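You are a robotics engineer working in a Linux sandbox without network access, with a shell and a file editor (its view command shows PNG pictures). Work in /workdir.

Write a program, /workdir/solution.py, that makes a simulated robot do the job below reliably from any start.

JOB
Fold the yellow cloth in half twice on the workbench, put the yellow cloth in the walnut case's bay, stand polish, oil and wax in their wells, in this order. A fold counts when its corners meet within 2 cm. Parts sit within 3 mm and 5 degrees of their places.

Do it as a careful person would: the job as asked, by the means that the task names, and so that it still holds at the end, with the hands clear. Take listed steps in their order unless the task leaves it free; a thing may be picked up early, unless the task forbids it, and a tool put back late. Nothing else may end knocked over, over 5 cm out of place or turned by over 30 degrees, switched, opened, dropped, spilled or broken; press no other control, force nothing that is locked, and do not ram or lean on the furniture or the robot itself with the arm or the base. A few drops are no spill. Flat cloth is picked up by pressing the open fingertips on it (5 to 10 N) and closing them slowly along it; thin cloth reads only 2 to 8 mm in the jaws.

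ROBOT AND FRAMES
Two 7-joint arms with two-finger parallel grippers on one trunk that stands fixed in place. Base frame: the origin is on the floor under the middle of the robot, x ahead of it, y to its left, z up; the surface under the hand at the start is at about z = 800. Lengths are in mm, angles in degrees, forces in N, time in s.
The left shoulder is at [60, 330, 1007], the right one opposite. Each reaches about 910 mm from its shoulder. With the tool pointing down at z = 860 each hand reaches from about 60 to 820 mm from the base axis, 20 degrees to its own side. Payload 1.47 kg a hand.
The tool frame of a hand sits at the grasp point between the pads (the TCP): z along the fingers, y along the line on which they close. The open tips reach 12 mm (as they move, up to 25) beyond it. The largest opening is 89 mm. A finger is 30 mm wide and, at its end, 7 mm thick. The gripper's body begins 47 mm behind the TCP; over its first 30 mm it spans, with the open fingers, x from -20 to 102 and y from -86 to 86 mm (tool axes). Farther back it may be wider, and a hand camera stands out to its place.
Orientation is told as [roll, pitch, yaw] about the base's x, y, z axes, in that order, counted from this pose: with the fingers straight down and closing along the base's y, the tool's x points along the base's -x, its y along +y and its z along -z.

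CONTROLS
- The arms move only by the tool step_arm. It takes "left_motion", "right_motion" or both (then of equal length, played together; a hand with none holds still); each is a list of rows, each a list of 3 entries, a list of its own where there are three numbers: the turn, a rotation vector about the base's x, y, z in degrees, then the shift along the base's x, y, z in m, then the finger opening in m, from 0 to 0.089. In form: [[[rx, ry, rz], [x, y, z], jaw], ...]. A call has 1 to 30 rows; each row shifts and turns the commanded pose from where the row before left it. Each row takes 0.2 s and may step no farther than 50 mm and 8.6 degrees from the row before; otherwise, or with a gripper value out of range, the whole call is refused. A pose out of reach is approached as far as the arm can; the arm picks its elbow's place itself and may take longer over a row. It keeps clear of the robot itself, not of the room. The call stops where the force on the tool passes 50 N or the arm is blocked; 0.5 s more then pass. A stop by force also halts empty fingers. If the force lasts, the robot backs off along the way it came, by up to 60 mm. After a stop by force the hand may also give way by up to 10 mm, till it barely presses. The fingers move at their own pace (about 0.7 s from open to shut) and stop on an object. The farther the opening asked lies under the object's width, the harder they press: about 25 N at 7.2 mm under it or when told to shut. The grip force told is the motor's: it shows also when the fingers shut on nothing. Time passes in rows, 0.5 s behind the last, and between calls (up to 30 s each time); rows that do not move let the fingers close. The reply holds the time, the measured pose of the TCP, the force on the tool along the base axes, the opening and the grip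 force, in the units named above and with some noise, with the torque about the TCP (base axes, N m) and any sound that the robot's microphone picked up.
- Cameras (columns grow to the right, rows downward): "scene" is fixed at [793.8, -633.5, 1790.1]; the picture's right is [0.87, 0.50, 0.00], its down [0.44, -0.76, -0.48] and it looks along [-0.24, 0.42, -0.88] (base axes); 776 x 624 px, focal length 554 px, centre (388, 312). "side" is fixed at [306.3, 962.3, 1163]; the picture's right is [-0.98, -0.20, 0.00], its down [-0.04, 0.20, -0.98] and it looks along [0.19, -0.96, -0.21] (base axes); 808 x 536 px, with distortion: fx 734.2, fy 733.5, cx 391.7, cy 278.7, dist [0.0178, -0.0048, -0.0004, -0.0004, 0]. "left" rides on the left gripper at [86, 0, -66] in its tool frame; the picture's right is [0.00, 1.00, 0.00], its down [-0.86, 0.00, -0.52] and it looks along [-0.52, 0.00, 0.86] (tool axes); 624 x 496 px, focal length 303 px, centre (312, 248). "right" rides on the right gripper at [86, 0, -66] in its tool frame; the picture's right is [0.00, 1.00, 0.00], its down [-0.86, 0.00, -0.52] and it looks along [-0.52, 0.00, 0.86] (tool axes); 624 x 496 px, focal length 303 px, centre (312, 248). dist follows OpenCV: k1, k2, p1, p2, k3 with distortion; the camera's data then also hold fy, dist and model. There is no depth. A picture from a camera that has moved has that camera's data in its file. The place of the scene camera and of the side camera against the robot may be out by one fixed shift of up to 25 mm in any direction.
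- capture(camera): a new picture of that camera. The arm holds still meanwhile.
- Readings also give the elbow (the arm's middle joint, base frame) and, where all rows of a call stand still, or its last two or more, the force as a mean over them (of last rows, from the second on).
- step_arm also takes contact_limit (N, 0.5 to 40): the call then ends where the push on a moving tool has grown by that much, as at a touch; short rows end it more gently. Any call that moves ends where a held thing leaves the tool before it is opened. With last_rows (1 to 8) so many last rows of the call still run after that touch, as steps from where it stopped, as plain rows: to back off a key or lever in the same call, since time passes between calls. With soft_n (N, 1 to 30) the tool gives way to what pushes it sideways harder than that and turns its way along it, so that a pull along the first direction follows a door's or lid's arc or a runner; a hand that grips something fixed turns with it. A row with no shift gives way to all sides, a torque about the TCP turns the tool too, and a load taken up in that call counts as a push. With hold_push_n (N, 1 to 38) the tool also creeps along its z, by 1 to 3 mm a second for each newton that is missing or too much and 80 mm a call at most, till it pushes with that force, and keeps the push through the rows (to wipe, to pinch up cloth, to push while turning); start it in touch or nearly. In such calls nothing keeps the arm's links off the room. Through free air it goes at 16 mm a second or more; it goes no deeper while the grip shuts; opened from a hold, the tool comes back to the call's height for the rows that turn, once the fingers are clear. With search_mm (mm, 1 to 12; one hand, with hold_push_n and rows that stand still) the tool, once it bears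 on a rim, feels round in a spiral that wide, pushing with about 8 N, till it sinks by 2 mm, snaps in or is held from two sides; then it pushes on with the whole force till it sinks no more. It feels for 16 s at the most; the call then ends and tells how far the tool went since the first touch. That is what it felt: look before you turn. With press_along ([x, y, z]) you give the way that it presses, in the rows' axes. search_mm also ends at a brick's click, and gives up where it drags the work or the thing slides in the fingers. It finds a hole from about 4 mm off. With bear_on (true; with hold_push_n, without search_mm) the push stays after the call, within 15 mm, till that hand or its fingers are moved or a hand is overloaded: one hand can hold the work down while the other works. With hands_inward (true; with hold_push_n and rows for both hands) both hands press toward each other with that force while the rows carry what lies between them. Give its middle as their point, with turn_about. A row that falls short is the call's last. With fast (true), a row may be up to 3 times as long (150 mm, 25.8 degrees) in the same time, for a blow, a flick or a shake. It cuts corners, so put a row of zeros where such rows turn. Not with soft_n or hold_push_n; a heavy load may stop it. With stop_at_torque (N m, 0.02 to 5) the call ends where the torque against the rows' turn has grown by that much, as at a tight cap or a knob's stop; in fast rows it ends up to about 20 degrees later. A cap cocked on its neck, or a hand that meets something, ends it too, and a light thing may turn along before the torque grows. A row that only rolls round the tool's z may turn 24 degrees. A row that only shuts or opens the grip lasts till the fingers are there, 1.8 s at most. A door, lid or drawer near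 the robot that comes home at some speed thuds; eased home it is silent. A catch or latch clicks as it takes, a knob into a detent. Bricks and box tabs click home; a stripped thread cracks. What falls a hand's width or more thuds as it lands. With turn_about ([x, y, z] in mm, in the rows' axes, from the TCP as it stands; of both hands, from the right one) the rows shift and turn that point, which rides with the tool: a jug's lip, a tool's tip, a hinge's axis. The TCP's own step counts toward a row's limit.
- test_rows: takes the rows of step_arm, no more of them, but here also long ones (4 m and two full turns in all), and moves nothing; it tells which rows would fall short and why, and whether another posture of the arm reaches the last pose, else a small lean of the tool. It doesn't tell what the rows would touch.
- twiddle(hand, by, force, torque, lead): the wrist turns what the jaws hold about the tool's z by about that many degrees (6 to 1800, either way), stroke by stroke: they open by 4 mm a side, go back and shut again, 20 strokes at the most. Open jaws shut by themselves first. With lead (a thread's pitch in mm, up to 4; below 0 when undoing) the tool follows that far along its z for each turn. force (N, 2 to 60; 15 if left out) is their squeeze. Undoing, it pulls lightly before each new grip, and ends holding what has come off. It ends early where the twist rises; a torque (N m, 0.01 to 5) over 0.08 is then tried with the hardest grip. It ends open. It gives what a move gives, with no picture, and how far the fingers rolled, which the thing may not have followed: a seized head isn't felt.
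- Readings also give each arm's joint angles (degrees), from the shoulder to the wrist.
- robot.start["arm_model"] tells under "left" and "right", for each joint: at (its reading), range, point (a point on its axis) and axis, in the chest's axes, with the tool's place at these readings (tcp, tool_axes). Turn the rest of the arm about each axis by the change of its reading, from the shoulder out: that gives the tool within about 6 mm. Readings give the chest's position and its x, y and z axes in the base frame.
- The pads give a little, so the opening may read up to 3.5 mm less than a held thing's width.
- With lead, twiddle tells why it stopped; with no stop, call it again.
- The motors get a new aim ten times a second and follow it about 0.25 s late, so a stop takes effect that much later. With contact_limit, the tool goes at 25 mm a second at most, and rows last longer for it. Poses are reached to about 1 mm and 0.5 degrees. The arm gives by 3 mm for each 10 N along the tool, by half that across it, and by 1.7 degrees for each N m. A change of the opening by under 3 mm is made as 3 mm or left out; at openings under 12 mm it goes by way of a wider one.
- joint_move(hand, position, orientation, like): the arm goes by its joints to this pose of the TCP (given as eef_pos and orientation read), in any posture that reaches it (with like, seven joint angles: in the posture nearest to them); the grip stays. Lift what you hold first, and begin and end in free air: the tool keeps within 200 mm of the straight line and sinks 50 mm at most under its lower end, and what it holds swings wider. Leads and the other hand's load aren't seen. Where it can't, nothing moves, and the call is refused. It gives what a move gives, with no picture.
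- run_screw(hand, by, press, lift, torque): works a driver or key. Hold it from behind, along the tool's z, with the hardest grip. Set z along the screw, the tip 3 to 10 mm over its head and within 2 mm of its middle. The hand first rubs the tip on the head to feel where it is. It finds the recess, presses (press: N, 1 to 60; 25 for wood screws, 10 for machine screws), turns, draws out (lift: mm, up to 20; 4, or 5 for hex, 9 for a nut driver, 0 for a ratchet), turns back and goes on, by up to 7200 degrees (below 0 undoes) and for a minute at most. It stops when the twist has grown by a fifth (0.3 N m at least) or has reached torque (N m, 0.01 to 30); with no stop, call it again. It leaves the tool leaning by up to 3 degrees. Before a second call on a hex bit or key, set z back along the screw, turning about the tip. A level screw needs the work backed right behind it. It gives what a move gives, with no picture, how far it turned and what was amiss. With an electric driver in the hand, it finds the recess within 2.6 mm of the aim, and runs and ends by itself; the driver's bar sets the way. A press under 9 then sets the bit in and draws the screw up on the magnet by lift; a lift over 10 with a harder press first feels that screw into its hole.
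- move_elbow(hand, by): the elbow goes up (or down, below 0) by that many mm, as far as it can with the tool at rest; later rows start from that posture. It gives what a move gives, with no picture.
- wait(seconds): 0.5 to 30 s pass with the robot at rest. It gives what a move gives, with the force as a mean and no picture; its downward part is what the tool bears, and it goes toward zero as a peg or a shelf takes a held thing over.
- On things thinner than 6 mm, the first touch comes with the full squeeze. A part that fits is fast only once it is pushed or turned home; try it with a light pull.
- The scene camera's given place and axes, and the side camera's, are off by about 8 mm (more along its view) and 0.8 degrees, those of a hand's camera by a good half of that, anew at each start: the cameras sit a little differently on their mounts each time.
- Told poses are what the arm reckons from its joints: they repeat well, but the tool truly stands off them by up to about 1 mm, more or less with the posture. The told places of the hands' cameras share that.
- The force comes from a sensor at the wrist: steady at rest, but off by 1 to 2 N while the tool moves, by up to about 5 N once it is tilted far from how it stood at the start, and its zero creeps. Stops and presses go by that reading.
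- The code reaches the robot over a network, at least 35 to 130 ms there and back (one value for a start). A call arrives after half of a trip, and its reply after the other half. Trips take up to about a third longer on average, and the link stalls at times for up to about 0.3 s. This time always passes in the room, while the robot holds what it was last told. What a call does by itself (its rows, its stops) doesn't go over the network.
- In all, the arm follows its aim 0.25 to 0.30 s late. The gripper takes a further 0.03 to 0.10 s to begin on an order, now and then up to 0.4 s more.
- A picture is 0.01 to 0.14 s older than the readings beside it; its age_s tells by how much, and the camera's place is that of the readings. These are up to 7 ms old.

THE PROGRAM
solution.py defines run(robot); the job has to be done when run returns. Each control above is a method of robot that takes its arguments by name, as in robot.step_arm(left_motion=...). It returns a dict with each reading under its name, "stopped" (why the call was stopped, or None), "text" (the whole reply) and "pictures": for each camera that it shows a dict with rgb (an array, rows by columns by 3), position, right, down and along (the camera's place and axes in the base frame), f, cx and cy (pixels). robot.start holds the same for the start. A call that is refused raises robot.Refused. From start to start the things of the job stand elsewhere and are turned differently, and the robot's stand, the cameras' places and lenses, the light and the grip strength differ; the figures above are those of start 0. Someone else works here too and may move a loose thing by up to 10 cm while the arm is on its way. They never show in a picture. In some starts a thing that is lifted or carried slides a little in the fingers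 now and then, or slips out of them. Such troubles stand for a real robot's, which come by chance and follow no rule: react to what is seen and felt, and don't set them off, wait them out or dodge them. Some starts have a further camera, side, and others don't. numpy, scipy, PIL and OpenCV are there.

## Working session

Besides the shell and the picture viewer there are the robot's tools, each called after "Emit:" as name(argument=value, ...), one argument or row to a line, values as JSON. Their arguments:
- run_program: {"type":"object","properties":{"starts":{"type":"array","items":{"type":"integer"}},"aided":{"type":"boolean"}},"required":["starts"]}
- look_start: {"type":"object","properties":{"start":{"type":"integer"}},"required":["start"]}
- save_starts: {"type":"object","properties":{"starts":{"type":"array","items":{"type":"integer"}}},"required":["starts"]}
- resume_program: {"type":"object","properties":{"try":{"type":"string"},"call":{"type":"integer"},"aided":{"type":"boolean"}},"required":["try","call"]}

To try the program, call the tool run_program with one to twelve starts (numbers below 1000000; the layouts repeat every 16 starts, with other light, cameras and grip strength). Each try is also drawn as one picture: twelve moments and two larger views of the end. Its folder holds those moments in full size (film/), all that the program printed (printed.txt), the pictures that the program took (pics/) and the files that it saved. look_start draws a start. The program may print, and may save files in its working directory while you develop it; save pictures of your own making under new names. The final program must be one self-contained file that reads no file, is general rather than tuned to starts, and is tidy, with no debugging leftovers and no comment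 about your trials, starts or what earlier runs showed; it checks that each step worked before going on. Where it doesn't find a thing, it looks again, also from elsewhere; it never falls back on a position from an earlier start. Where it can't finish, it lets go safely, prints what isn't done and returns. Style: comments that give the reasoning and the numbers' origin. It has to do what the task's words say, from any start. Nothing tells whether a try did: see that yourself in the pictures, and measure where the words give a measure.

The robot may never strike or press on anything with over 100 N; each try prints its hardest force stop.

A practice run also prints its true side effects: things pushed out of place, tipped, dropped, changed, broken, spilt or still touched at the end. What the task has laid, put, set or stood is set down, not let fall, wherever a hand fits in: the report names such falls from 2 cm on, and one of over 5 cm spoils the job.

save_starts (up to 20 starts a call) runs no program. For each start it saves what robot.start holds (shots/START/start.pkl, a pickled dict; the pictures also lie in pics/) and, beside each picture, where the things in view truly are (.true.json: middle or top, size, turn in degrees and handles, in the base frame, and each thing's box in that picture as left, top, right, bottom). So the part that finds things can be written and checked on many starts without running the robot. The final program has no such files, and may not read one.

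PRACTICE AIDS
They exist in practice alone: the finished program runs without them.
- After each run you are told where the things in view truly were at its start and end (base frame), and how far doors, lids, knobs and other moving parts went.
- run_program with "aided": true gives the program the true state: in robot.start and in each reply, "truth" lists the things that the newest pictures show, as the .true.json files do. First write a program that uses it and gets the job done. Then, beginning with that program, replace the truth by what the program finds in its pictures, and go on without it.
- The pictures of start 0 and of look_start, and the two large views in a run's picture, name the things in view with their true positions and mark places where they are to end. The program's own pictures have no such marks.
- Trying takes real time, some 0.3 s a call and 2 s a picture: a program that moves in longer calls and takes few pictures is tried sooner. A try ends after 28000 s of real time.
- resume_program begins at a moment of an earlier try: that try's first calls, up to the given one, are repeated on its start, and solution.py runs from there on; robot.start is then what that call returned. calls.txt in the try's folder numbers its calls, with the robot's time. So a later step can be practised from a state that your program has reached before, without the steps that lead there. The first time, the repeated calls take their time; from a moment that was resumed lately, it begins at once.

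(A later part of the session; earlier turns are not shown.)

```bash
cd /workdir; ls; wc -l parts/*; cat mk.sh; cat parts/a_core.py
```

```text
an1.py
an2.py
e1.py
e10.py
e11.py
e12.py
e13.py
e2.py
e3.py
e4.py
e5.py
e6.py
e7.py
e8.py
e9.py
ecommon.py
geo.py
lib.py
log.txt
m1.py
mk.sh
mock.py
mont.py
old
parts
pics
runs
seq.py
shots
show.sh
solution.py
start0
t1.py
t10.py
t11.py
t12.py
t2.py
t3.py
t4.py
t5.py
t6.py
t7.py
t8.py
t9.py
v
x1.py
x2.py
  314 parts/a_core.py
  137 parts/c_see.py
   92 parts/d_rigid.py
   24 parts/dev.py
   19 parts/dev2.py
   73 parts/e_shop.py
  286 parts/f_cloth.py
  145 parts/g_parts.py
 1090 total
#!/bin/bash
# mk.sh experiment.py ["extra code"]
( cat parts/a_core.py parts/dev.py parts/dev2.py parts/c_see.py parts/d_rigid.py parts/e_shop.py parts/f_cloth.py parts/g_*.py 2>/dev/null; echo "$2"; cat $1 ) > solution.py; python3 -m pyflakes solution.py 2>/dev/null | grep -v imported; python3 -c "import ast;ast.parse(open('solution.py').read())"
import itertools
import re
from collections import namedtuple

import cv2
import numpy as np
from scipy.ndimage import gaussian_filter1d, minimum_filter1d
from scipy.optimize import least_squares
from scipy.spatial.transform import Rotation

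HANDS = ("left", "right")
SHOULDER = {"left": np.array([60.0, 330.0, 1007.0]), "right": np.array([60.0, -330.0, 1007.0])}
DOWN = np.diag([-1.0, 1.0, -1.0])   # tool axes at roll = pitch = yaw = 0
UP = np.array([0.0, 0.0, 1.0])
CAMERA = np.array([86.0, 0.0, -66.0])
OPEN = 89.0
TIP = 25.0          # the nearly shut fingertips lie this far beyond the TCP
BENCH, CARDBOARD = 800.0, 804.0
CLOTH = 289.0
# The case's own frame: first along its length toward the wells, then away from the robot.
CASE, BAY, BAY_MIDDLE = np.array([284.0, 200.0]), np.array([190.0, 184.0]), np.array([-40.0, 0.0])
CASE_TOP, CASE_FLOOR = 832.0, 812.0
# Heights count from a part's foot: `shoulder` is where its colour shows from above, `grip` where the
# TCP takes it so that the fingertips end above the case and the gripper's body above the other parts.
Part = namedtuple("Part", "name width height cap shoulder grip well seat colour")
PARTS = (Part("polish", 35.0, 100.0, 19.3, 74.0, 62.0, 37.4, (99.3, 67.7), (-0.2, 0.37, 1.0)),
         Part("oil", 27.0, 85.0, 19.3, 60.0, 64.0, 29.4, (99.3, 9.7), (-1.0, -0.55, -0.35)),
         Part("wax", 48.0, 37.0, 47.3, 37.0, 45.0, 50.5, (99.3, -60.3), (0.0, -0.22, -0.62)))


def vec(*values):
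    return np.array(values, float)


def unit(v):
    return v / max(np.linalg.norm(v), 1e-9)


def at(xy, z):
    return vec(xy[0], xy[1], z)


def heading(v):
    return float(np.degrees(np.arctan2(v[1], v[0])))


def direction(degrees):
    return vec(np.cos(np.radians(degrees)), np.sin(np.radians(degrees)))


def left_of(v):
    return vec(-v[1], v[0])


def wrap(degrees, period=360.0):
    return (degrees + period / 2) % period - period / 2


def euler(roll, pitch, yaw):
    return Rotation.from_euler("xyz", [roll, pitch, yaw], degrees=True).as_matrix() @ DOWN


def turn(rotvec):
    return Rotation.from_rotvec(rotvec, degrees=True).as_matrix()


def turn_between(a, b):
    return Rotation.from_matrix(b @ a.T).as_rotvec(degrees=True)


def stretch(hand, p, axes):
    """Distance from the shoulder to the wrist. By the arm model the wrist lies 247 mm behind
    the TCP and 76 mm beside the tool's axis, and at most 649 mm from the shoulder."""
    back = p - 247 * axes[:, 2] - SHOULDER[hand]
    along = back @ axes[:, 2]
    return np.hypot(along, np.linalg.norm(back - along * axes[:, 2]) - 76)


def leaned(hand, p, axes):
    """The tool's axes, leaned away from the shoulder just enough to keep p in easy reach."""
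    out = unit((p - SHOULDER[hand])[:2])
    hinge = vec(out[1], -out[0], 0)
    low, high = 0.0, 70.0
    if stretch(hand, p, axes) <= 630:
        return axes
    for _ in range(10):
        middle = (low + high) / 2
        if stretch(hand, p, turn(hinge * middle) @ axes) > 630:
            low = middle
        else:
            high = middle
    return turn(hinge * high) @ axes


def azimuth(hand, p):
    return heading(np.asarray(p)[:2] - SHOULDER[hand][:2])


class Arms:
    """Moves the two hands through way points and keeps the newest readings.

    A hand's aim is the array x, y, z, roll, pitch, yaw, jaw. The yaw is not wrapped: the last
    joint's stop lies where the yaw equals the hand's azimuth from its shoulder, so yaws are kept
    between that and a full turn more, and a move never winds through the stop."""
    FIELDS = {"roll": 3, "pitch": 4, "yaw": 5, "jaw": 6}

    def __init__(self, robot):
        self.robot, self.now = robot, robot.start
        self.aim, self.sent, self.left_over = {}, {}, {}
        for hand in HANDS:
            p, (roll, pitch, yaw) = self.position(hand), self.now[hand + "_orientation"]
            joint = self.now[hand + "_joint angles"][6] * (1 if hand == "left" else -1)
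            guess = azimuth(hand, p) + 180 + joint
            jaw = 0.0 if self.width(hand) < 12 else min(OPEN, self.width(hand))
            self.aim[hand] = vec(*p, roll, pitch, guess + wrap(yaw - guess), jaw)
            self.sent[hand] = (p, self.axes(hand))

    def position(self, hand):
        return vec(*self.now[hand + "_eef_pos"])

    def axes(self, hand):
        return euler(*self.now[hand + "_orientation"])

    def force(self, hand):
        return vec(*self.now[hand + "_force"])

    def width(self, hand):
        return self.now[hand + "_gripper_width"]

    def way(self, hand, points):
        aims = [self.aim[hand].copy()]
        for point in points:
            aim = aims[-1].copy()
            if "p" in point:
                aim[:3] = point["p"]
            if "z" in point:
                aim[2] = point["z"]
            for name, index in self.FIELDS.items():
                aim[index] = point.get(name, aim[index])
            aims.append(aim)
        return aims

    @staticmethod
    def pose(hand, aim):
        return aim[:3].copy(), leaned(hand, aim[:3], euler(*aim[3:6]))

    def leg(self, hand, start, a, b, count):
        """Poses and openings of `count` even rows from aim a to aim b; the hand is at `start`."""
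        first = self.pose(hand, a)
        shift, twist = start[0] - first[0], turn_between(first[1], start[1])
        steps = []
        for t in np.arange(1, count + 1) / count:
            aim = a + (b - a) * t
            p, axes = self.pose(hand, aim)
            steps.append((p + shift * (1 - t), turn(twist * (1 - t)) @ axes, aim))
        return steps

    @staticmethod
    def rows(start, steps):
        rows, (p, axes) = [], start
        for q, new, aim in steps:
            rows.append([turn_between(axes, new).tolist(), ((q - p) / 1000).tolist(),
                         float(np.clip(aim[6], 0, OPEN)) / 1000])
            p, axes = q, new
        return rows

    def move(self, plan, pace=48.0, spin=8.4, **options):
        """plan: {hand: [way point, ...]}, the hands' way points being reached together. A way
        point names what changes (p, z, roll, pitch, yaw, jaw) and may set its own pace (mm a row)
        or least number of rows. Returns why the move stopped, or None. `left_over` then holds the
        way points that were not reached."""
        legs = max(len(points) for points in plan.values())
        plan = {hand: list(points) + [{}] * (legs - len(points)) for hand, points in plan.items()}
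        aims = {hand: self.way(hand, points) for hand, points in plan.items()}
        steps, ends = {hand: [] for hand in plan}, []
        for k in range(legs):
            count = max(points[k].get("rows", 1) for points in plan.values())
            longest = min(points[k].get("pace", pace) for points in plan.values())
            starts = {hand: steps[hand][-1][:2] if k else self.sent[hand] for hand in plan}
            while True:
                new = {hand: self.leg(hand, starts[hand], aims[hand][k], aims[hand][k + 1], count)
                       for hand in plan}
                excess = max(max(np.linalg.norm(row[0]) / spin, 1000 * np.linalg.norm(row[1]) / longest)
                             for hand in plan for row in self.rows(starts[hand], new[hand]))
                if excess <= 1.0001:
                    break
                count = max(count + 1, int(count * excess))
            for hand in plan:
                steps[hand] += new[hand]
            ends.append(count + (ends[-1] if ends else 0))
        rows = {hand: self.rows(self.sent[hand], steps[hand]) for hand in plan}
        stopped, done = None, ends[-1]
        for first in range(0, ends[-1], 30):
            self.now = self.robot.step_arm(
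                **{hand + "_motion": rows[hand][first:first + 30] for hand in plan}, **options)
            stopped = self.now["stopped"]
            if stopped:
                row = re.search(r"row (\d+)", stopped)
                done = min(first + int(row.group(1)), ends[-1]) if row else first + 1
                break
        reached = int(np.searchsorted(ends, done))
        self.left_over = {hand: [dict(point, p=aim[:3], **{name: aim[i] for name, i in self.FIELDS.items()})
                                 for point, aim in zip(plan[hand][reached:], aims[hand][reached + 1:])]
                          for hand in plan}
        for hand in plan:
            *self.sent[hand], self.aim[hand] = steps[hand][done - 1]
            # After a stop, or short of a pose, the robot counts on from where the tool is. Under
            # load the tool stands off its order by up to 0.3 mm for each newton.
            slack = 2.0 + 0.5 * np.linalg.norm(self.force(hand))
            astray = np.linalg.norm(self.position(hand) - self.sent[hand][0]) > slack
            askew = np.linalg.norm(turn_between(self.axes(hand), self.sent[hand][1])) > slack * 0.6
            if "hold_push_n" in options and not stopped:
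                self.aim[hand][2] = self.sent[hand][0][2] = self.position(hand)[2] - 0.6 * options["hold_push_n"]
            elif stopped or astray or askew:
                self.sent[hand] = (self.position(hand), self.axes(hand))
                self.aim[hand][:3] = self.position(hand)
        return stopped

    def travel(self, plan):
        """A move through free air that goes on where a hand falls short or loses its load.
        Tells whether the hands arrived."""
        goals = {hand: self.pose(hand, self.way(hand, points)[-1]) for hand, points in plan.items()}
        for _ in range(4):
            stopped = self.move(plan)
            if stopped and "left the tool" not in stopped:
                return False
            if not stopped and all(np.linalg.norm(self.position(hand) - p) < 3.5
                                   and np.linalg.norm(turn_between(self.axes(hand), axes)) < 2.5
                                   for hand, (p, axes) in goals.items()):
                return True
            plan = self.left_over
        return False

    def yaw_for(self, hand, p, yaw, period=180.0, prefer=None):
        """Of the yaws that equal `yaw` up to `period`, the one nearest to `prefer` (the present
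        one if not given) among those at least 20 degrees off the last joint's stop."""
        middle = azimuth(hand, p) + 180
        prefer = self.aim[hand][5] if prefer is None else prefer
        options = middle + wrap(yaw - middle, period) + period * np.arange(-360 // period, 360 // period + 1)
        return float(min(options, key=lambda y: (max(abs(y - middle), 160), abs(y - prefer))))


class View:
    """A picture with its camera; maps between pixels and points of the base frame."""

    def __init__(self, picture, correction=None):
        self.picture, self.rgb = picture, np.ascontiguousarray(picture["rgb"])
        self.origin = np.array(picture["position"], float)
        self.axes = np.array([picture[k] for k in ("right", "down", "along")], float).T
        self.matrix = np.array([[picture["f"], 0, picture["cx"]],
                                [0, picture.get("fy", picture["f"]), picture["cy"]], [0, 0, 1]], float)
        self.dist = np.array(picture.get("dist", np.zeros(5)), float)
        if correction is not None:
            self.origin = self.origin + self.axes @ correction[:3]
            self.axes = self.axes @ turn(correction[3:6])

    def pixels(self, points):
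        local = (np.asarray(points, float) - self.origin) @ self.axes
        depth = np.maximum(local[..., 2], 1e-3)
        x, y = local[..., 0] / depth, local[..., 1] / depth
        k1, k2, p1, p2, k3 = self.dist
        r2 = np.minimum(x * x + y * y, 4.0)
        gain = 1 + r2 * (k1 + r2 * (k2 + r2 * k3))
        x, y = (x * gain + 2 * p1 * x * y + p2 * (r2 + 2 * x * x),
                y * gain + p1 * (r2 + 2 * y * y) + 2 * p2 * x * y)
        return np.stack([x, y], -1) * np.diag(self.matrix)[:2] + self.matrix[:2, 2]

    def rays(self, pixels):
        flat = cv2.undistortPoints(np.asarray(pixels, float).reshape(-1, 1, 2), self.matrix, self.dist)
        return np.c_[flat[:, 0], np.ones(len(flat))] @ self.axes.T

    def hidden(self):
        """The pixels that a hand's own open fingers and body cover: what is dark and joined to
        the picture's lower rim, and the lowest rows."""
        rows = len(self.rgb)
        dark = (cv2.GaussianBlur(self.rgb, (0, 0), 1.5).max(2) < 0.42 * np.percentile(self.rgb.max(2), 80))
        dark[:rows // 2] = False
        dark[int(0.88 * rows):] = True
        _, labels = cv2.connectedComponents(dark.astype(np.uint8))
        return cv2.dilate((labels == labels[-1, 0]).astype(np.uint8), np.ones((5, 5))) > 0

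    def clear(self):
        """1 where the picture shows the room, away from its rim and the hand; else 0."""
        return cv2.erode((~self.hidden()).astype(np.float32), np.ones((7, 7)), borderValue=0)

    def on_plane(self, pixels, z):
        rays = self.rays(pixels)
        return self.origin[:2] + rays[:, :2] * ((z - self.origin[2]) / rays[:, 2])[:, None]


class Grid:
    """A map of a level rectangle, seen from above with x up and y to the left."""

    def __init__(self, centre, half, step=1.0):
        half = np.broadcast_to(half, 2)
        self.top, self.step = np.asarray(centre, float)[:2] + half, step
        self.shape = tuple((2 * half / step).astype(int) + 1)

    def places(self, cells):
        """Base x, y of (column, row) cells."""
        return self.top - np.asarray(cells, float)[..., ::-1] * self.step

    def cells(self, places):
        return ((self.top - np.asarray(places, float)[..., :2]) / self.step)[..., ::-1]

    def all_places(self):
        return self.places(np.stack(np.meshgrid(np.arange(self.shape[1]), np.arange(self.shape[0])), -1))

    def draw(self, view, z, image=None):
        """The view's picture, or an image of its size, as it falls on the plane at height z."""
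        places = self.all_places()
        pixels = view.pixels(np.dstack([places, np.full(self.shape, z)])).astype(np.float32)
        return cv2.remap(view.rgb if image is None else image, pixels[..., 0], pixels[..., 1], cv2.INTER_LINEAR)
```

```bash
cd /workdir; cat parts/c_see.py parts/d_rigid.py parts/e_shop.py
```

```text
def mask_of(condition, close=0, clean=0):
    mask = condition.astype(np.uint8)
    for size, operation in ((close, cv2.MORPH_CLOSE), (clean, cv2.MORPH_OPEN)):
        if size:
            mask = cv2.morphologyEx(mask, operation, cv2.getStructuringElement(cv2.MORPH_ELLIPSE, (size, size)))
    return mask


def outlines(grid, mask):
    """The outlines of a mask's patches in the base frame, largest first."""
    found = cv2.findContours(mask, cv2.RETR_EXTERNAL, cv2.CHAIN_APPROX_NONE)[0]
    return [grid.places(c[:, 0]) for c in sorted(found, key=cv2.contourArea, reverse=True)]


def area(outline):
    return cv2.contourArea(outline.astype(np.float32))


def rectangle(outline):
    """Middle, direction of the long side, length and width of the tightest rectangle."""
    middle, (length, width), angle = cv2.minAreaRect(outline.astype(np.float32))
    if length < width:
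        length, width, angle = width, length, angle + 90
    return vec(*middle), direction(angle), length, width


def log_colours(view):
    return np.log(cv2.GaussianBlur(view.rgb.astype(np.float32), (0, 0), 0.8) + 4)


def woody(view):
    """Pixels of bare bench or cardboard: bright, and far redder than blue, unlike the floor."""
    red, _, blue = np.moveaxis(log_colours(view), 2, 0)
    return (red - blue > 0.38) & (red > np.percentile(red, 75) - 0.75)


def front_edge(view):
    """The x of the bench's front edge in a view from above that looks back at the robot."""
    grid = Grid((330, view.origin[1]), (260, 110), 2.0)
    wood = grid.draw(view, BENCH, woody(view).astype(np.float32)).mean(1)
    return float(grid.top[0] - grid.step * np.argmax(np.cumsum(wood - 0.4)))


def yellowness(view):
    """By this index the cloth lies about 0.7 above wood and 0.5 above cardboard, whatever the
    brightness; taking off the wood's value removes the camera's colour cast. Green things score
    high too, but are far less red than wood, while the cloth is just as red."""
    red, green, blue = np.moveaxis(log_colours(view), 2, 0)
    yellow, wood = 3 * green - 2 * red - blue, woody(view)
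    if not wood.any():
        return np.zeros_like(yellow)
    plausible = (green > np.log(30)) & (red - green > np.median((red - green)[wood]) - 0.17)
    return np.where(plausible, yellow - np.percentile(yellow[wood], 30), 0).astype(np.float32)


def cloth_outline(view, centre, z=BENCH + 3):
    """The outline of the yellow cloth near `centre`, and whether all of it is in view."""
    grid = Grid(centre, 420)
    found = outlines(grid, mask_of(grid.draw(view, z, yellowness(view)) > 0.39, close=7, clean=3))
    if not found or area(found[0]) < 5000:
        return None, False
    cells = grid.cells(found[0]).round().astype(int)
    seen = grid.draw(view, z, view.clear())[cells[:, 1], cells[:, 0]]
    return found[0], bool(seen.all() and 0 < cells.min() and cells.max() < grid.shape[0] - 1)


def evenly(outline):
    """The outline anticlockwise, smoothed, with a point at each millimetre."""
    if cv2.contourArea(outline.astype(np.float32), oriented=True) < 0:
        outline = outline[::-1]
    smooth = gaussian_filter1d(outline, 1.5, axis=0, mode="wrap")
    closed = np.vstack([smooth, smooth[:1]])
    run = np.r_[0, np.cumsum(np.linalg.norm(np.diff(closed, axis=0), axis=1))]
    return np.stack([np.interp(np.arange(int(run[-1])), run, closed[:, k]) for k in (0, 1)], 1)


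def line_through(points):
    """A point and the direction (from first to last) of the best line, and its worst miss."""
    dx, dy, x, y = cv2.fitLine(points.astype(np.float32), cv2.DIST_L1, 0, 0.01, 0.01).ravel()
    along = vec(dx, dy) * (1 if (points[-1] - points[0]) @ vec(dx, dy) > 0 else -1)
    return vec(x, y), along, float(np.abs((points - vec(x, y)) @ left_of(along)).max())


def crossing(a, b):
    turned = a[1] @ left_of(b[1])
    return a[0] + a[1] * ((b[0] - a[0]) @ left_of(b[1])) / (turned if abs(turned) > 1e-3 else 1e-3)


Tip = namedtuple("Tip", "index place inward angle square")


def tips(rim):
    """Where an even outline juts out. `square` (0 to 1) tells how much a tip looks like one of
    the cloth's own corners: a sharp right angle between two straight hems."""
    count = len(rim)
    before, after = np.roll(rim, 24, 0) - rim, np.roll(rim, -24, 0) - rim
    opening = np.degrees(np.arctan2(after[:, 0] * before[:, 1] - after[:, 1] * before[:, 0],
                                    np.sum(after * before, 1))) % 360
    found = []
    for i in np.flatnonzero((opening == minimum_filter1d(opening, 45, mode="wrap")) & (opening < 145)):
        arms = [line_through(rim[(i + sign * np.arange(6, 42)) % count]) for sign in (1, -1)]
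        angle = np.degrees(np.arccos(np.clip(arms[0][1] @ arms[1][1], -1, 1)))
        blunt = np.linalg.norm(crossing(*arms) - rim[i])
        square = np.exp(-((angle - 90) / 16) ** 2 - (max(arms[0][2], arms[1][2]) / 4.5) ** 2
                        - (max(blunt - 2.5, 0) / 5) ** 2)
        found.append(Tip(i, rim[i], unit(unit(before[i]) + unit(after[i])), angle, square))
    return found


def bulge(rim, a, b):
    """How far the outline strays from the chord on its way from tip a to tip b."""
    stretch_of_rim = rim[(a.index + np.arange((b.index - a.index) % len(rim) + 1)) % len(rim)]
    return float(np.abs((stretch_of_rim - a.place) @ left_of(unit(b.place - a.place))).max())


Side = namedtuple("Side", "start end outward wobble blunt")


def four_sides(rim):
    """The sides of a roughly rectangular outline, anticlockwise. `wobble` is the outline's worst
    miss of a side's middle part; `blunt` is how far it stays off the corners at both ends."""
    middle, along, length, width = rectangle(rim)
    lines = []
    for k in range(4):
        outward = direction(heading(along) + 90 * k)
        depth, span = ((length, width), (width, length))[k % 2]
        ahead, aside = (rim - middle) @ outward, (rim - middle) @ left_of(outward)
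        chosen = np.flatnonzero((ahead > depth / 4) & (np.abs(aside) < 0.36 * span))
        if len(chosen) < 10:
            return None
        lines.append(line_through(rim[chosen[np.argsort(aside[chosen])]]))
    corners = [crossing(lines[k - 1], lines[k]) for k in range(4)]
    blunt = [np.linalg.norm(rim - corner, axis=1).min() for corner in corners]
    return [Side(corners[k], corners[(k + 1) % 4], -left_of(lines[k][1]), lines[k][2],
                 (blunt[k], blunt[(k + 1) % 4])) for k in range(4)]


def circle(diameter, middle=(0.0, 0.0)):
    """An edge model: rows of x, y and the normal that points from dark to bright."""
    normals = direction(np.linspace(0, 360, int(1.5 * diameter), endpoint=False)).T
    return np.c_[middle + normals * diameter / 2, normals]


def box(size, middle=(0.0, 0.0)):
    sides = []
    for normal in (vec(1, 0), vec(0, 1), vec(-1, 0), vec(0, -1)):
        half = abs(left_of(normal) @ size) / 2 - 10       # short of the rounded corners
        points = middle + normal * size / 2 + np.outer(np.arange(-half, half, 3.0), left_of(normal))
        sides.append(np.c_[points, np.tile(normal, (len(points), 1))])
    return np.vstack(sides)


def placed(model, pose):
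    """An edge model, or a bare point, at the pose x, y, angle, scale."""
    spin = np.array([direction(pose[2]), direction(pose[2] + 90)])
    if np.ndim(model) == 1:
        return pose[3] * np.asarray(model) @ spin + pose[:2]
    return np.c_[pose[3] * model[:, :2] @ spin + pose[:2], model[:, 2:] @ spin]


def search(view, image, z, model, near, reach, step, angles, scales):
    """The pose within reach of `near` at which the image's edges agree best with the model's."""
    half = int(max(scales) * np.linalg.norm(model[:, :2], axis=1).max() / step) + 2
    grid = Grid(near, reach + half * step, step)
    drawn = cv2.GaussianBlur(grid.draw(view, z, image), (0, 0), 1.0)
    slope = -np.dstack(np.gradient(drawn))                # the grid's rows and columns run against x and y
    slope *= (grid.draw(view, z, view.clear()) / (np.linalg.norm(slope, axis=2) + 0.03))[..., None]
    best = []
    for angle, scale in itertools.product(angles, scales):
        turned = placed(model, vec(0, 0, angle, scale))
        kernel = np.zeros((2 * half + 1, 2 * half + 1, 2), np.float32)
        np.add.at(kernel, tuple((half - turned[:, :2] / step).round().astype(int).T), turned[:, 2:])
        _, score, _, cell = cv2.minMaxLoc(cv2.matchTemplate(slope, kernel, cv2.TM_CCORR))
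        best.append((score, *grid.places(np.add(cell, half)), angle, scale))
    return vec(*max(best)[1:])


Fit = namedtuple("Fit", "pose share model pixels")


def fit_edges(view, image, z, model, near, reach, step=1.0, angles=(0.0,), scales=(1.0,)):
    """Finds a model in the plane z and draws it onto the steepest rises within 3 mm. The fit
    holds the share of the model in view that then lies on an edge, those rows, and their pixels."""
    image = (image / np.percentile(np.abs(image), 75)).astype(np.float32)
    pose = search(view, image, z, model, near, reach, step, angles, scales)
    offsets, clear = np.linspace(-3, 3, 61), view.clear()
    for _ in range(3):
        edge = placed(model, pose)
        points = edge[:, None, :2] + edge[:, None, 2:] * offsets[:, None]
        pixels = view.pixels(np.dstack([points, np.full(points.shape[:2], z)])).astype(np.float32)
        rise = gaussian_filter1d(cv2.remap(image, pixels, None, cv2.INTER_CUBIC), 6, 1, order=1)
        steepest = (np.arange(len(edge)), rise.argmax(1))
        seen = cv2.remap(clear, pixels, None, cv2.INTER_NEAREST).all(1)
        found = seen & (rise.max(1) > 0.0012)

        def misses(new, start=pose):
            return np.r_[found * np.sum((points[steepest] - placed(model, new)[:, :2]) * edge[:, 2:], 1),
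                         (new - start) * vec(0.1, 0.1, 0.3, 10 if len(scales) > 1 else 1e4)]

        pose = least_squares(misses, pose, loss="cauchy", f_scale=0.5, x_scale=vec(1, 1, 1, 0.01)).x
    found &= np.abs(misses(pose)[:-4]) < 1.0
    return Fit(pose, found.sum() / max(seen.sum(), len(model) / 4), model[found], pixels[steepest][found])


def fit_case(view, near, reach, angles, scales=(0.96, 1.0, 1.04)):
    """The case's outer rim, bay and wells are all darker inside, most clearly in red light.
    Until it is calibrated, a camera may see the case up to 5 % too large or too small."""
    model = np.vstack([box(CASE), box(BAY, BAY_MIDDLE)] + [circle(part.well, part.seat) for part in PARTS])
    return fit_edges(view, view.rgb[..., 0], CASE_TOP, model, near, reach, 2.0, angles, scales)


def calibrate(views, fits):
    """Shift and turn of a hand camera on its mount (camera axes) with which all its views show
    the case in one place and at its true size; also that place."""
    # The mount is off by about 5 mm (more along the view) and half a degree.
    spread = vec(5, 5, 10, 0.5, 0.5, 0.5)

    def misses(guess):
        gaps = []
        for view, fit in zip(views, fits):
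            edge = placed(fit.model, vec(*guess[6:], 1))
            seen = View(view.picture, guess[:6]).on_plane(fit.pixels, CASE_TOP)
            gaps.append(np.sum((seen - edge[:, :2]) * edge[:, 2:], 1))
        return np.r_[np.concatenate(gaps) / 0.5, 3 * guess[:6] / spread]

    best = least_squares(misses, np.r_[np.zeros(6), fits[-1].pose[:3]], loss="soft_l1", x_scale="jac").x
    return best[:6], vec(*best[6:], 1)


class Unfinished(Exception):
    """A step could not be done; the message tells which."""


def eye(hand, target, distance, yaw=180.0):
    """The way point from which a hand's camera looks at `target` from as nearly straight above
    as the arm reaches. The part of its picture that the fingers leave free is centred 17 degrees
    off the tool's axis."""
    out = unit((target - SHOULDER[hand])[:2])
    for tilt in range(0, 61, 3):
        axes = turn(vec(out[1], -out[0], 0) * tilt) @ euler(0, 17, yaw)
        p = target - axes @ (CAMERA + distance * vec(-np.sin(np.radians(17)), 0, np.cos(np.radians(17))))
        if stretch(hand, p, axes) < 625:
            break
    roll, pitch, turned = Rotation.from_matrix(axes @ DOWN).as_euler("xyz", degrees=True)
    return dict(p=p, roll=roll, pitch=pitch, yaw=yaw + wrap(turned - yaw), jaw=OPEN)


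class Shop:
    """The arms, the hand cameras, and what they have found out about the bench and the case."""

    def __init__(self, robot):
        self.robot, self.arms = robot, Arms(robot)
        self.mounts = {hand: np.zeros(6) for hand in HANDS}
        self.case = self.front = None

    def view(self, hand):
        return View(self.robot.capture(camera=hand)["pictures"][hand], self.mounts[hand])

    def aside(self, hand, y):
        """A way point that keeps a hand out of the other one's way while that works at y."""
        y = max(y + 330, 200) if hand == "left" else np.clip(y - 450, -450, -200)
        return dict(p=vec(330, y, 1080), roll=0, pitch=0, yaw=self.arms.yaw_for(hand, (330, y), 0, 1))

    def look(self, hand, target, distance, yaw=180.0):
        other = HANDS[hand == "left"]
        plan = {hand: [eye(hand, target, distance, yaw)], other: [self.aside(other, target[1])]}
        self.arms.travel(plan)
        return self.view(hand)

    def follow_case(self, view):
        """Updates the case's place from a right-hand view: it is loose, and may creep or be moved."""
        fit = fit_case(view, self.case, 110, self.case[2] + np.arange(-16, 17, 2))
        log('  case', fit.share, fit.pose)  #D
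        if fit.share > 0.3:
            self.case = vec(*fit.pose[:3], 1)

    def survey(self):
        """Finds the case, calibrates the right camera on it, and finds the bench's front edge."""
        # The right hand first comes in toward the trunk, clear of the machines on the bench.
        x, y, z = self.arms.position("right")
        self.arms.travel({"right": [dict(p=vec(min(x, 330), y, max(z, 1080)))]})
        for y in (-220, -380, 0, 200):
            view = self.look("right", vec(560, y, CASE_TOP), 430)
            fit = fit_case(view, (600, y), 230, np.arange(-120, -59, 3))
            if fit.share > 0.5:
                break
        else:
            raise Unfinished("the walnut case was not found")
        # Other yaws tell the mount's offsets from the case's place, other heights its tilt, and
        # other standpoints its roll.
        views, fits, pose = [view], [fit], fit.pose
        for spot, distance, yaw in (((-30, -50), 300, 90), ((-30, 50), 300, 270), ((60, 0), 260, 180)):
            view = self.look("right", at(placed(spot, pose), CASE_TOP), distance, yaw)
            fit = fit_case(view, pose, 110, pose[2] + np.arange(-6, 7, 2))
            if fit.share > 0.3 and np.linalg.norm(fit.pose[:2] - pose[:2]) < 20:
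                views.append(view)
                fits.append(fit)
        self.mounts["right"], self.case = calibrate(views, fits)
        self.front = front_edge(View(views[0].picture, self.mounts["right"]))
        log('survey', len(views), self.mounts['right'], self.case, self.front, [round(f.share, 2) for f in fits])  #D
```

```bash
cd /workdir; cat parts/f_cloth.py
```

```text
def outward_of(hand):
    return 1 if hand == "left" else -1


class Folder:
    """Spreads the cloth, folds it twice and draws it into the bay."""
    HELD = 0.9          # a pleat of one layer reads 1.9 mm in the jaws, empty jaws about 0

    def __init__(self, shop):
        self.shop, self.arms = shop, shop.arms
        # The cloth is worked on left of the case, as near the robot's middle as there is room.
        self.edge = shop.case[1] + CASE[0] / 2
        self.spot = vec(shop.front + 180, max(self.edge + 235, 0))
        self.place = self.spot + vec(170, 200)
        self.held, self.missed = [], []     # where the hands last let go, and where they got no hold

    def outline(self, distance=480):
        """The cloth's whole outline, seen from above where it was last known to be."""
        looks = [self.place] + [self.spot + vec(100, y) for y in (0, 300, -300)]
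        for _ in range(7):
            if not looks:
                break
            target = looks.pop(0)
            hand = "left" if target[1] > self.spot[1] + 120 else "right"
            view = self.shop.look(hand, at(target, BENCH), distance)
            found, whole = cloth_outline(view, target)
            if found is not None:
                self.place = rectangle(found)[0]
                if whole:
                    shot(view, found)  #D
                    return evenly(found)
                looks.insert(0, self.place)
            distance = max(distance, 520)
        raise Unfinished("the cloth was not found")

    def pinch(self, spots, yaws, width, push=6):
        """Presses the open fingertips on the cloth and shuts them. Tells whether all hands hold it."""
        arms, plan = self.arms, {}
        for hand, spot in spots.items():
            axes = leaned(hand, at(spot, BENCH + TIP), euler(0, 0, yaws[hand]))
            plan[hand] = [dict(p=at(spot - TIP * axes[:2, 2], 890), roll=0, pitch=0, yaw=yaws[hand], jaw=width)]
        for hand in set(HANDS) - set(spots):
            plan[hand] = [self.shop.aside(hand, self.spot[1] - 100)]
        if not arms.travel(plan):
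            self.missed += spots.values()
            return False
        arms.move({hand: [dict(z=836, pace=28)] for hand in spots})
        arms.move({hand: [dict(rows=6)] for hand in spots}, hold_push_n=push)
        arms.move({hand: [dict(jaw=0, rows=2)] for hand in spots}, hold_push_n=push)
        arms.move({hand: [dict(z=842)] for hand in spots})
        empty = [spot for hand, spot in spots.items() if arms.width(hand) < self.HELD]
        if empty:
            self.missed += empty
            self.let_go(spots)
        return not empty

    def let_go(self, hands, jaw=36):
        self.arms.move({hand: [dict(jaw=jaw), dict(z=self.arms.aim[hand][2] + 75, pace=38)] for hand in hands})

    def iron(self, drifts, width):
        """The reverse of a pinch: the fingers open while they press, and so draw the pleat flat."""
        arms = self.arms
        arms.move({hand: [dict(rows=4)] for hand in drifts}, hold_push_n=4)
        arms.move({hand: [dict(p=arms.aim[hand][:3] + at(drift, 0), jaw=width, rows=4)]
                   for hand, drift in drifts.items()}, hold_push_n=4)
        arms.move({hand: [dict(z=900, pace=38)] for hand in drifts})

    def swing(self, middle, line, z):
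        """Way points that bring both hands up to z, then about `middle`, with the line from the
        right hand to the left one headed `line`. They keep their distance and turn with it."""
        left, right = (self.arms.aim[hand] for hand in HANDS)
        start, between = (left[:2] + right[:2]) / 2, left[:2] - right[:2]
        angle, half = line - heading(between), np.linalg.norm(between) / 2
        legs = 1 + int(abs(angle) / 15)
        plan = {}
        for hand, sign in zip(HANDS, (1, -1)):
            plan[hand] = [dict(z=z, pace=40)] + [
                dict(p=at(start + (middle - start) * t + sign * half * direction(heading(between) + angle * t), z),
                     yaw=self.arms.aim[hand][5] + angle * t, pace=40) for t in np.arange(1, legs + 1) / legs]
        return plan

    def shake(self, toward):
        self.arms.move({hand: [dict(p=self.arms.aim[hand][:3] + at(toward * s, 0)) for s in (100, 0, 100, 0)]
                        + [dict(rows=4)] for hand in HANDS}, pace=140, fast=True)

    def lay(self, hands, toward, length, run):
        """Lays down what hangs `length` long from the fingertips while the hands go `run` along
        `toward`. The hem is drawn along as it touches, so that it trails and is not tucked under."""
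        rest = BENCH + TIP
        spare = run - length
        way = ((0.6 * spare + 15, length - 20), (run - 35, 30), (run, 8))
        self.arms.travel({hand: [dict(rows=2)] + [dict(p=at(self.arms.aim[hand][:2] + toward * s, rest + h), pace=27)
                                                  for s, h in way] for hand in hands})
        self.held, self.missed = [self.arms.aim[hand][:2].copy() for hand in hands], []

    def doubt(self, tip):
        return sum(np.linalg.norm(tip.place - spot) < 55 for spot in self.missed)

    def trailed(self, tip):
        """What hung lowest is most often a corner, and lies farthest from where the hands let go."""
        return min([250] + [np.linalg.norm(tip.place - p) for p in self.held]) / 250

    def hang(self, tip):
        """Hangs the cloth from one tip and lays it down at full length: its own corners then jut out."""
        spot = tip.place + tip.inward * (27 + 12 * self.doubt(tip))
        yaw = self.arms.yaw_for("left", spot, heading(tip.inward) + 90 + 70 * self.doubt(tip), prefer=150)
        if self.pinch({"left": spot}, {"left": yaw}, 44):
            toward = direction(80)
            self.arms.travel({"left": [dict(z=1050), dict(p=at(self.spot - toward * 235, 1225), yaw=170)]})
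            self.lay(["left"], toward, 370, 430)
            self.let_go(["left"])
            self.place = self.spot

    def shake_out(self, rim, left, right, hem):
        """Lifts the cloth by two tips, pulls it taut between them and lays it down."""
        arms, ends = self.arms, dict(zip(HANDS, (left, right)))
        line = unit(left.place - right.place)
        outward = left_of(line) * np.sign((left.place - rim.mean(0)) @ left_of(line))
        redraw(hem=['E', 'T', 'P', 'PE'], end=['fwd', 'press'], face=[1, 1, -1], shake=[0, 0, 1])  #D
        across = 0
        if hem:
            width, inset, beside, across = dict(E=(30, 12, 18, 0), T=(36, 24, 20, 0), P=(30, 16, 24, 90), PE=(30, 16, 12, 90))[V['hem']]
            spots = {hand: tip.place - line * beside * outward_of(hand) - outward * inset for hand, tip in ends.items()}
        else:
            # Deep in a square tip two corners may lie on one another; a pinch there takes the upper.
            width, spots = 36, {hand: tip.place + tip.inward * (33 + 10 * self.doubt(tip)) for hand, tip in ends.items()}
        if np.linalg.norm(left.place - right.place) > 260 and any(map(self.doubt, ends.values())):
            across = 90 - across
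        yaws = {hand: arms.yaw_for(hand, spots[hand], heading(line) + across, prefer=heading(line) + flip + across * outward_of(hand) * -1)
                for hand, flip in zip(HANDS, (180, 0))}
        log('ROUND', hem, dict(V), across, spots['left'], spots['right'])  #D
        if not self.pinch(spots, yaws, width):
            return
        # The side that was lifted leads, so the cloth keeps its face and its hem is not turned over.
        toward = vec(-np.sign(outward @ left_of(line)) * (V['face'] if hem else 1), 0)
        length, run = (272, 330 if toward[0] > 0 else 370) if hem else (300, 345 if toward[0] > 0 else 390)
        end = self.spot + toward * (125 if hem or toward[0] < 0 else 155)
        arms.travel(self.swing(end - toward * run, 90, BENCH + TIP + length + 25))
        if not hem:
            slack = (390 - arms.aim["left"][1] + arms.aim["right"][1]) / 2
            arms.move({hand: [dict(p=arms.aim[hand][:3] + vec(0, outward_of(hand) * slack, 0), pace=10)]
                       for hand in HANDS}, contact_limit=3)
            arms.move({hand: [dict(p=arms.aim[hand][:3] - vec(0, outward_of(hand) * 4, 0))] for hand in HANDS})
        if hem:  #D
            arms.move({hand: [dict(rows=3)] for hand in HANDS}); self.shop.robot.capture(camera='scene')  #D
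            if V['shake']:  #D
                self.shake(toward); self.shop.robot.capture(camera='scene')  #D
        self.lay(HANDS, toward, length, run)
        if hem and V['end'] == 'press':
            arms.move({hand: [dict(p=at(arms.aim[hand][:2] - toward * 7, 830), pace=4)] for hand in HANDS})
            self.iron({hand: vec(0, outward_of(hand)) * width / 2 if across else toward * width / 2 for hand in HANDS}, width + 6)
        else:
            self.let_go(HANDS)
        self.place = self.spot

    def best_pair(self, rim, found):
        """The two tips most likely to be neighbouring corners of the cloth: score, left tip,
        right tip, and whether a whole straight hem lies between them."""
        pairs = [(0.0, None, None, False)]
        for left, right in itertools.combinations(sorted(found, key=lambda tip: -tip.place[1]), 2):
            span = np.linalg.norm(left.place - right.place)
            between = left.place + left.inward * 33 - right.place - right.inward * 33
            # Side by side the hands need 115 mm; one behind the other, a camera points inward.
            if span > 420 or np.linalg.norm(between) < (120 if 70 < heading(between) < 135 else 195):
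                continue
            off = min(bulge(rim, left, right), bulge(rim, right, left))
            hem = 255 < span < CLOTH + 20 and off < 18 and area(rim) > 0.75 * CLOTH ** 2
            strain = sum(max(stretch(hand, at(tip.place, BENCH + TIP), DOWN) - 630, 0)
                         for hand, tip in zip(HANDS, (left, right)))
            score = (sum(tip.square + 0.5 * self.trailed(tip) - 0.5 * self.doubt(tip) for tip in (left, right))
                     + 0.6 * hem + 0.6 * np.exp(-((span - 280) / 35) ** 2) - min(off, 90) / 150 - strain / 60
                     + 0.2 * np.random.rand())
            pairs.append((score, left, right, hem))
        return max(pairs, key=lambda pair: pair[0])

    def spread(self):
        """Lifts and lays the cloth until it lies flat. Gives its four sides."""
        for attempt in range(16):
            rim = self.outline()
            found, sides = tips(rim), four_sides(rim)
            if len(self.held) == 2 and sides:
                short = CLOTH - min(np.linalg.norm(side.end - side.start) for side in sides)
                log('flat?', area(rim) / CLOTH ** 2, [int(np.linalg.norm(s.end - s.start)) for s in sides], [int(s.wobble) for s in sides], [int(s.blunt[0]) for s in sides])  #D
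                late = self.arms.now['time'] - V['until']  #D
                if (area(rim) > 0.9 * CLOTH ** 2 and short < 20 + late / 6 and late > 0
                        and max(max(side.blunt) for side in sides) < 9 + late / 6):
                    return sides
            if self.arms.now['time'] > V['until'] + 90: break  #D
            score, left, right, hem = self.best_pair(rim, found)
            log('pair', score, hem, [(t.place.astype(int).tolist(), round(float(t.square), 1)) for t in (left, right) if t])  #D
            if score > (0.2 if self.held else 1.5):
                self.shake_out(rim, left, right, hem)
            else:
                middle = rim.mean(0)
                self.hang(max(found, key=lambda tip: tip.square + np.linalg.norm(tip.place - middle) / 200
                              + self.trailed(tip) - 0.4 * self.doubt(tip) + np.random.rand() / 3))
        raise Unfinished("the cloth could not be spread")

    def fold_once(self, sides):
        """Lifts the cloth along its middle line, parallel to the hem that was held last, so that both
        halves hang, and lays them down together after a quarter turn, the long way running from the robot."""
        ridge = np.mean(self.held, 0)
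        k = int(np.argmax([(side.start + side.end - 2 * ridge) @ side.outward for side in sides]))
        redraw(m1=[(44, 20), (36, 16)], shake=[0, 1])  #D
        width, inset = V['m1']
        spots = []
        for side, corner in ((sides[(k + 1) % 4], sides[k].end), (sides[k - 1], sides[k].start)):
            other = side.start + side.end - corner
            # Most of what the held hem's ridge takes up comes out again as it hangs.
            half = (0.7 * CLOTH + 0.3 * np.linalg.norm(other - corner)) / 2
            spots.append(corner + unit(other - corner) * half - side.outward * inset)
        spots = dict(zip(HANDS, sorted(spots, key=lambda spot: -spot[1])))
        yaw = heading(spots["left"] - spots["right"])
        log('M1', dict(V), sides[k].outward)  #D
        if not self.pinch(spots, dict.fromkeys(HANDS, yaw), width):
            return False
        end = vec(self.shop.front + 180, max(self.edge + 60, -40))
        self.arms.travel(self.swing(end + vec(0, 220), 180, 985))
        self.arms.move({hand: [dict(rows=3)] for hand in HANDS}); self.shop.robot.capture(camera='scene')  #D
        if V['shake']:  #D
            self.shake(vec(0, -1)); self.shop.robot.capture(camera='scene')  #D
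        self.lay(HANDS, vec(0, -1), 130, 220)
        self.let_go(HANDS)
        self.place = end + vec(0, 60)
        return True

    def fold_again(self, sides):
        """The same across the folded cloth. Both folds then meet in the corner that points to the bay."""
        free, spine = (max(sides, key=lambda side: sign * side.outward[1]) for sign in (1, -1))
        redraw(m2=[(44, 13, 6), (44, 9, 9), (36, 13, 9)])  #D
        log('M2', dict(V))  #D
        width, inset, push = V['m2']
        spots = {"left": (free.start + free.end) / 2 - free.outward * inset,
                 "right": (spine.start + spine.end) / 2 - spine.outward * 16}
        line = heading(spots["left"] - spots["right"])
        spots["left"] += direction(line) * max(116 - np.linalg.norm(spots["left"] - spots["right"]), 0)
        for _ in range(3):
            if self.pinch(spots, {"left": line + 180, "right": line}, width, push):
                if self.arms.width("left") > 3:
                    break
                self.shop.robot.capture(camera='left')  #D
                self.arms.move({hand: [dict(z=830, pace=6)] for hand in HANDS})
                self.iron(dict.fromkeys(HANDS, np.zeros(2)), width + 4)
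                self.shop.robot.capture(camera='left')  #D
            push += 2
        else:
            return False
        toward = direction(self.shop.case[2] + 90)
        bay = placed(BAY_MIDDLE, self.shop.case)
        short = bay[0] + 70 - self.shop.front - 190
        end = bay + toward * (70 - short) + left_of(toward) * short
        self.arms.travel(self.swing(end - toward * 190, heading(toward) + 90, 985))
        self.lay(HANDS, toward, 128, 190)
        self.let_go(HANDS)
        self.place = end - toward * 60
        return True

    def stow(self, rim):
        """Draws the folded cloth over the case's rim into the bay, by the corner where both folds meet."""
        arms, case = self.arms, self.shop.case
        sides = four_sides(rim)
        front = max(sides, key=lambda side: side.outward[0])
        corner, lead = front.start, direction(heading(front.outward) - 45)
        redraw(carry=['G', 'G2', 'S'])  #D
        log('CARRY', dict(V), corner)  #D
        if V['carry'] == 'G':
            spot, yaw, width = corner - lead * 20, heading(lead), 60
        elif V['carry'] == 'G2':
            spot, yaw, width = corner - lead * 28, heading(lead), 76
        else:
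            spot, yaw, width = corner - front.outward * 14 + left_of(front.outward) * 17, heading(front.outward) + 90, 44
        yaw = arms.yaw_for("right", spot, yaw, prefer=300)
        if not self.pinch({"right": spot}, {"right": yaw}, width):
            return False
        self.shop.robot.capture(camera='right')  #D
        goal = placed(BAY_MIDDLE + vec(58, 58), case)
        yaw += case[2] + 90 - heading(front.outward)
        along = unit(goal - spot)
        arms.travel({"right": [dict(p=at(spot + along * 15, 872), pace=15), dict(p=at(goal - along * 20, 870), yaw=yaw, pace=18)]})
        self.shop.robot.capture(camera='right')  #D
        arms.travel({"right": [dict(p=at(goal, 862), pace=10), dict(z=CASE_FLOOR + TIP + 6, pace=10)]})
        self.let_go(["right"], 30)
        self.place = placed(BAY_MIDDLE, case)
        return True
```

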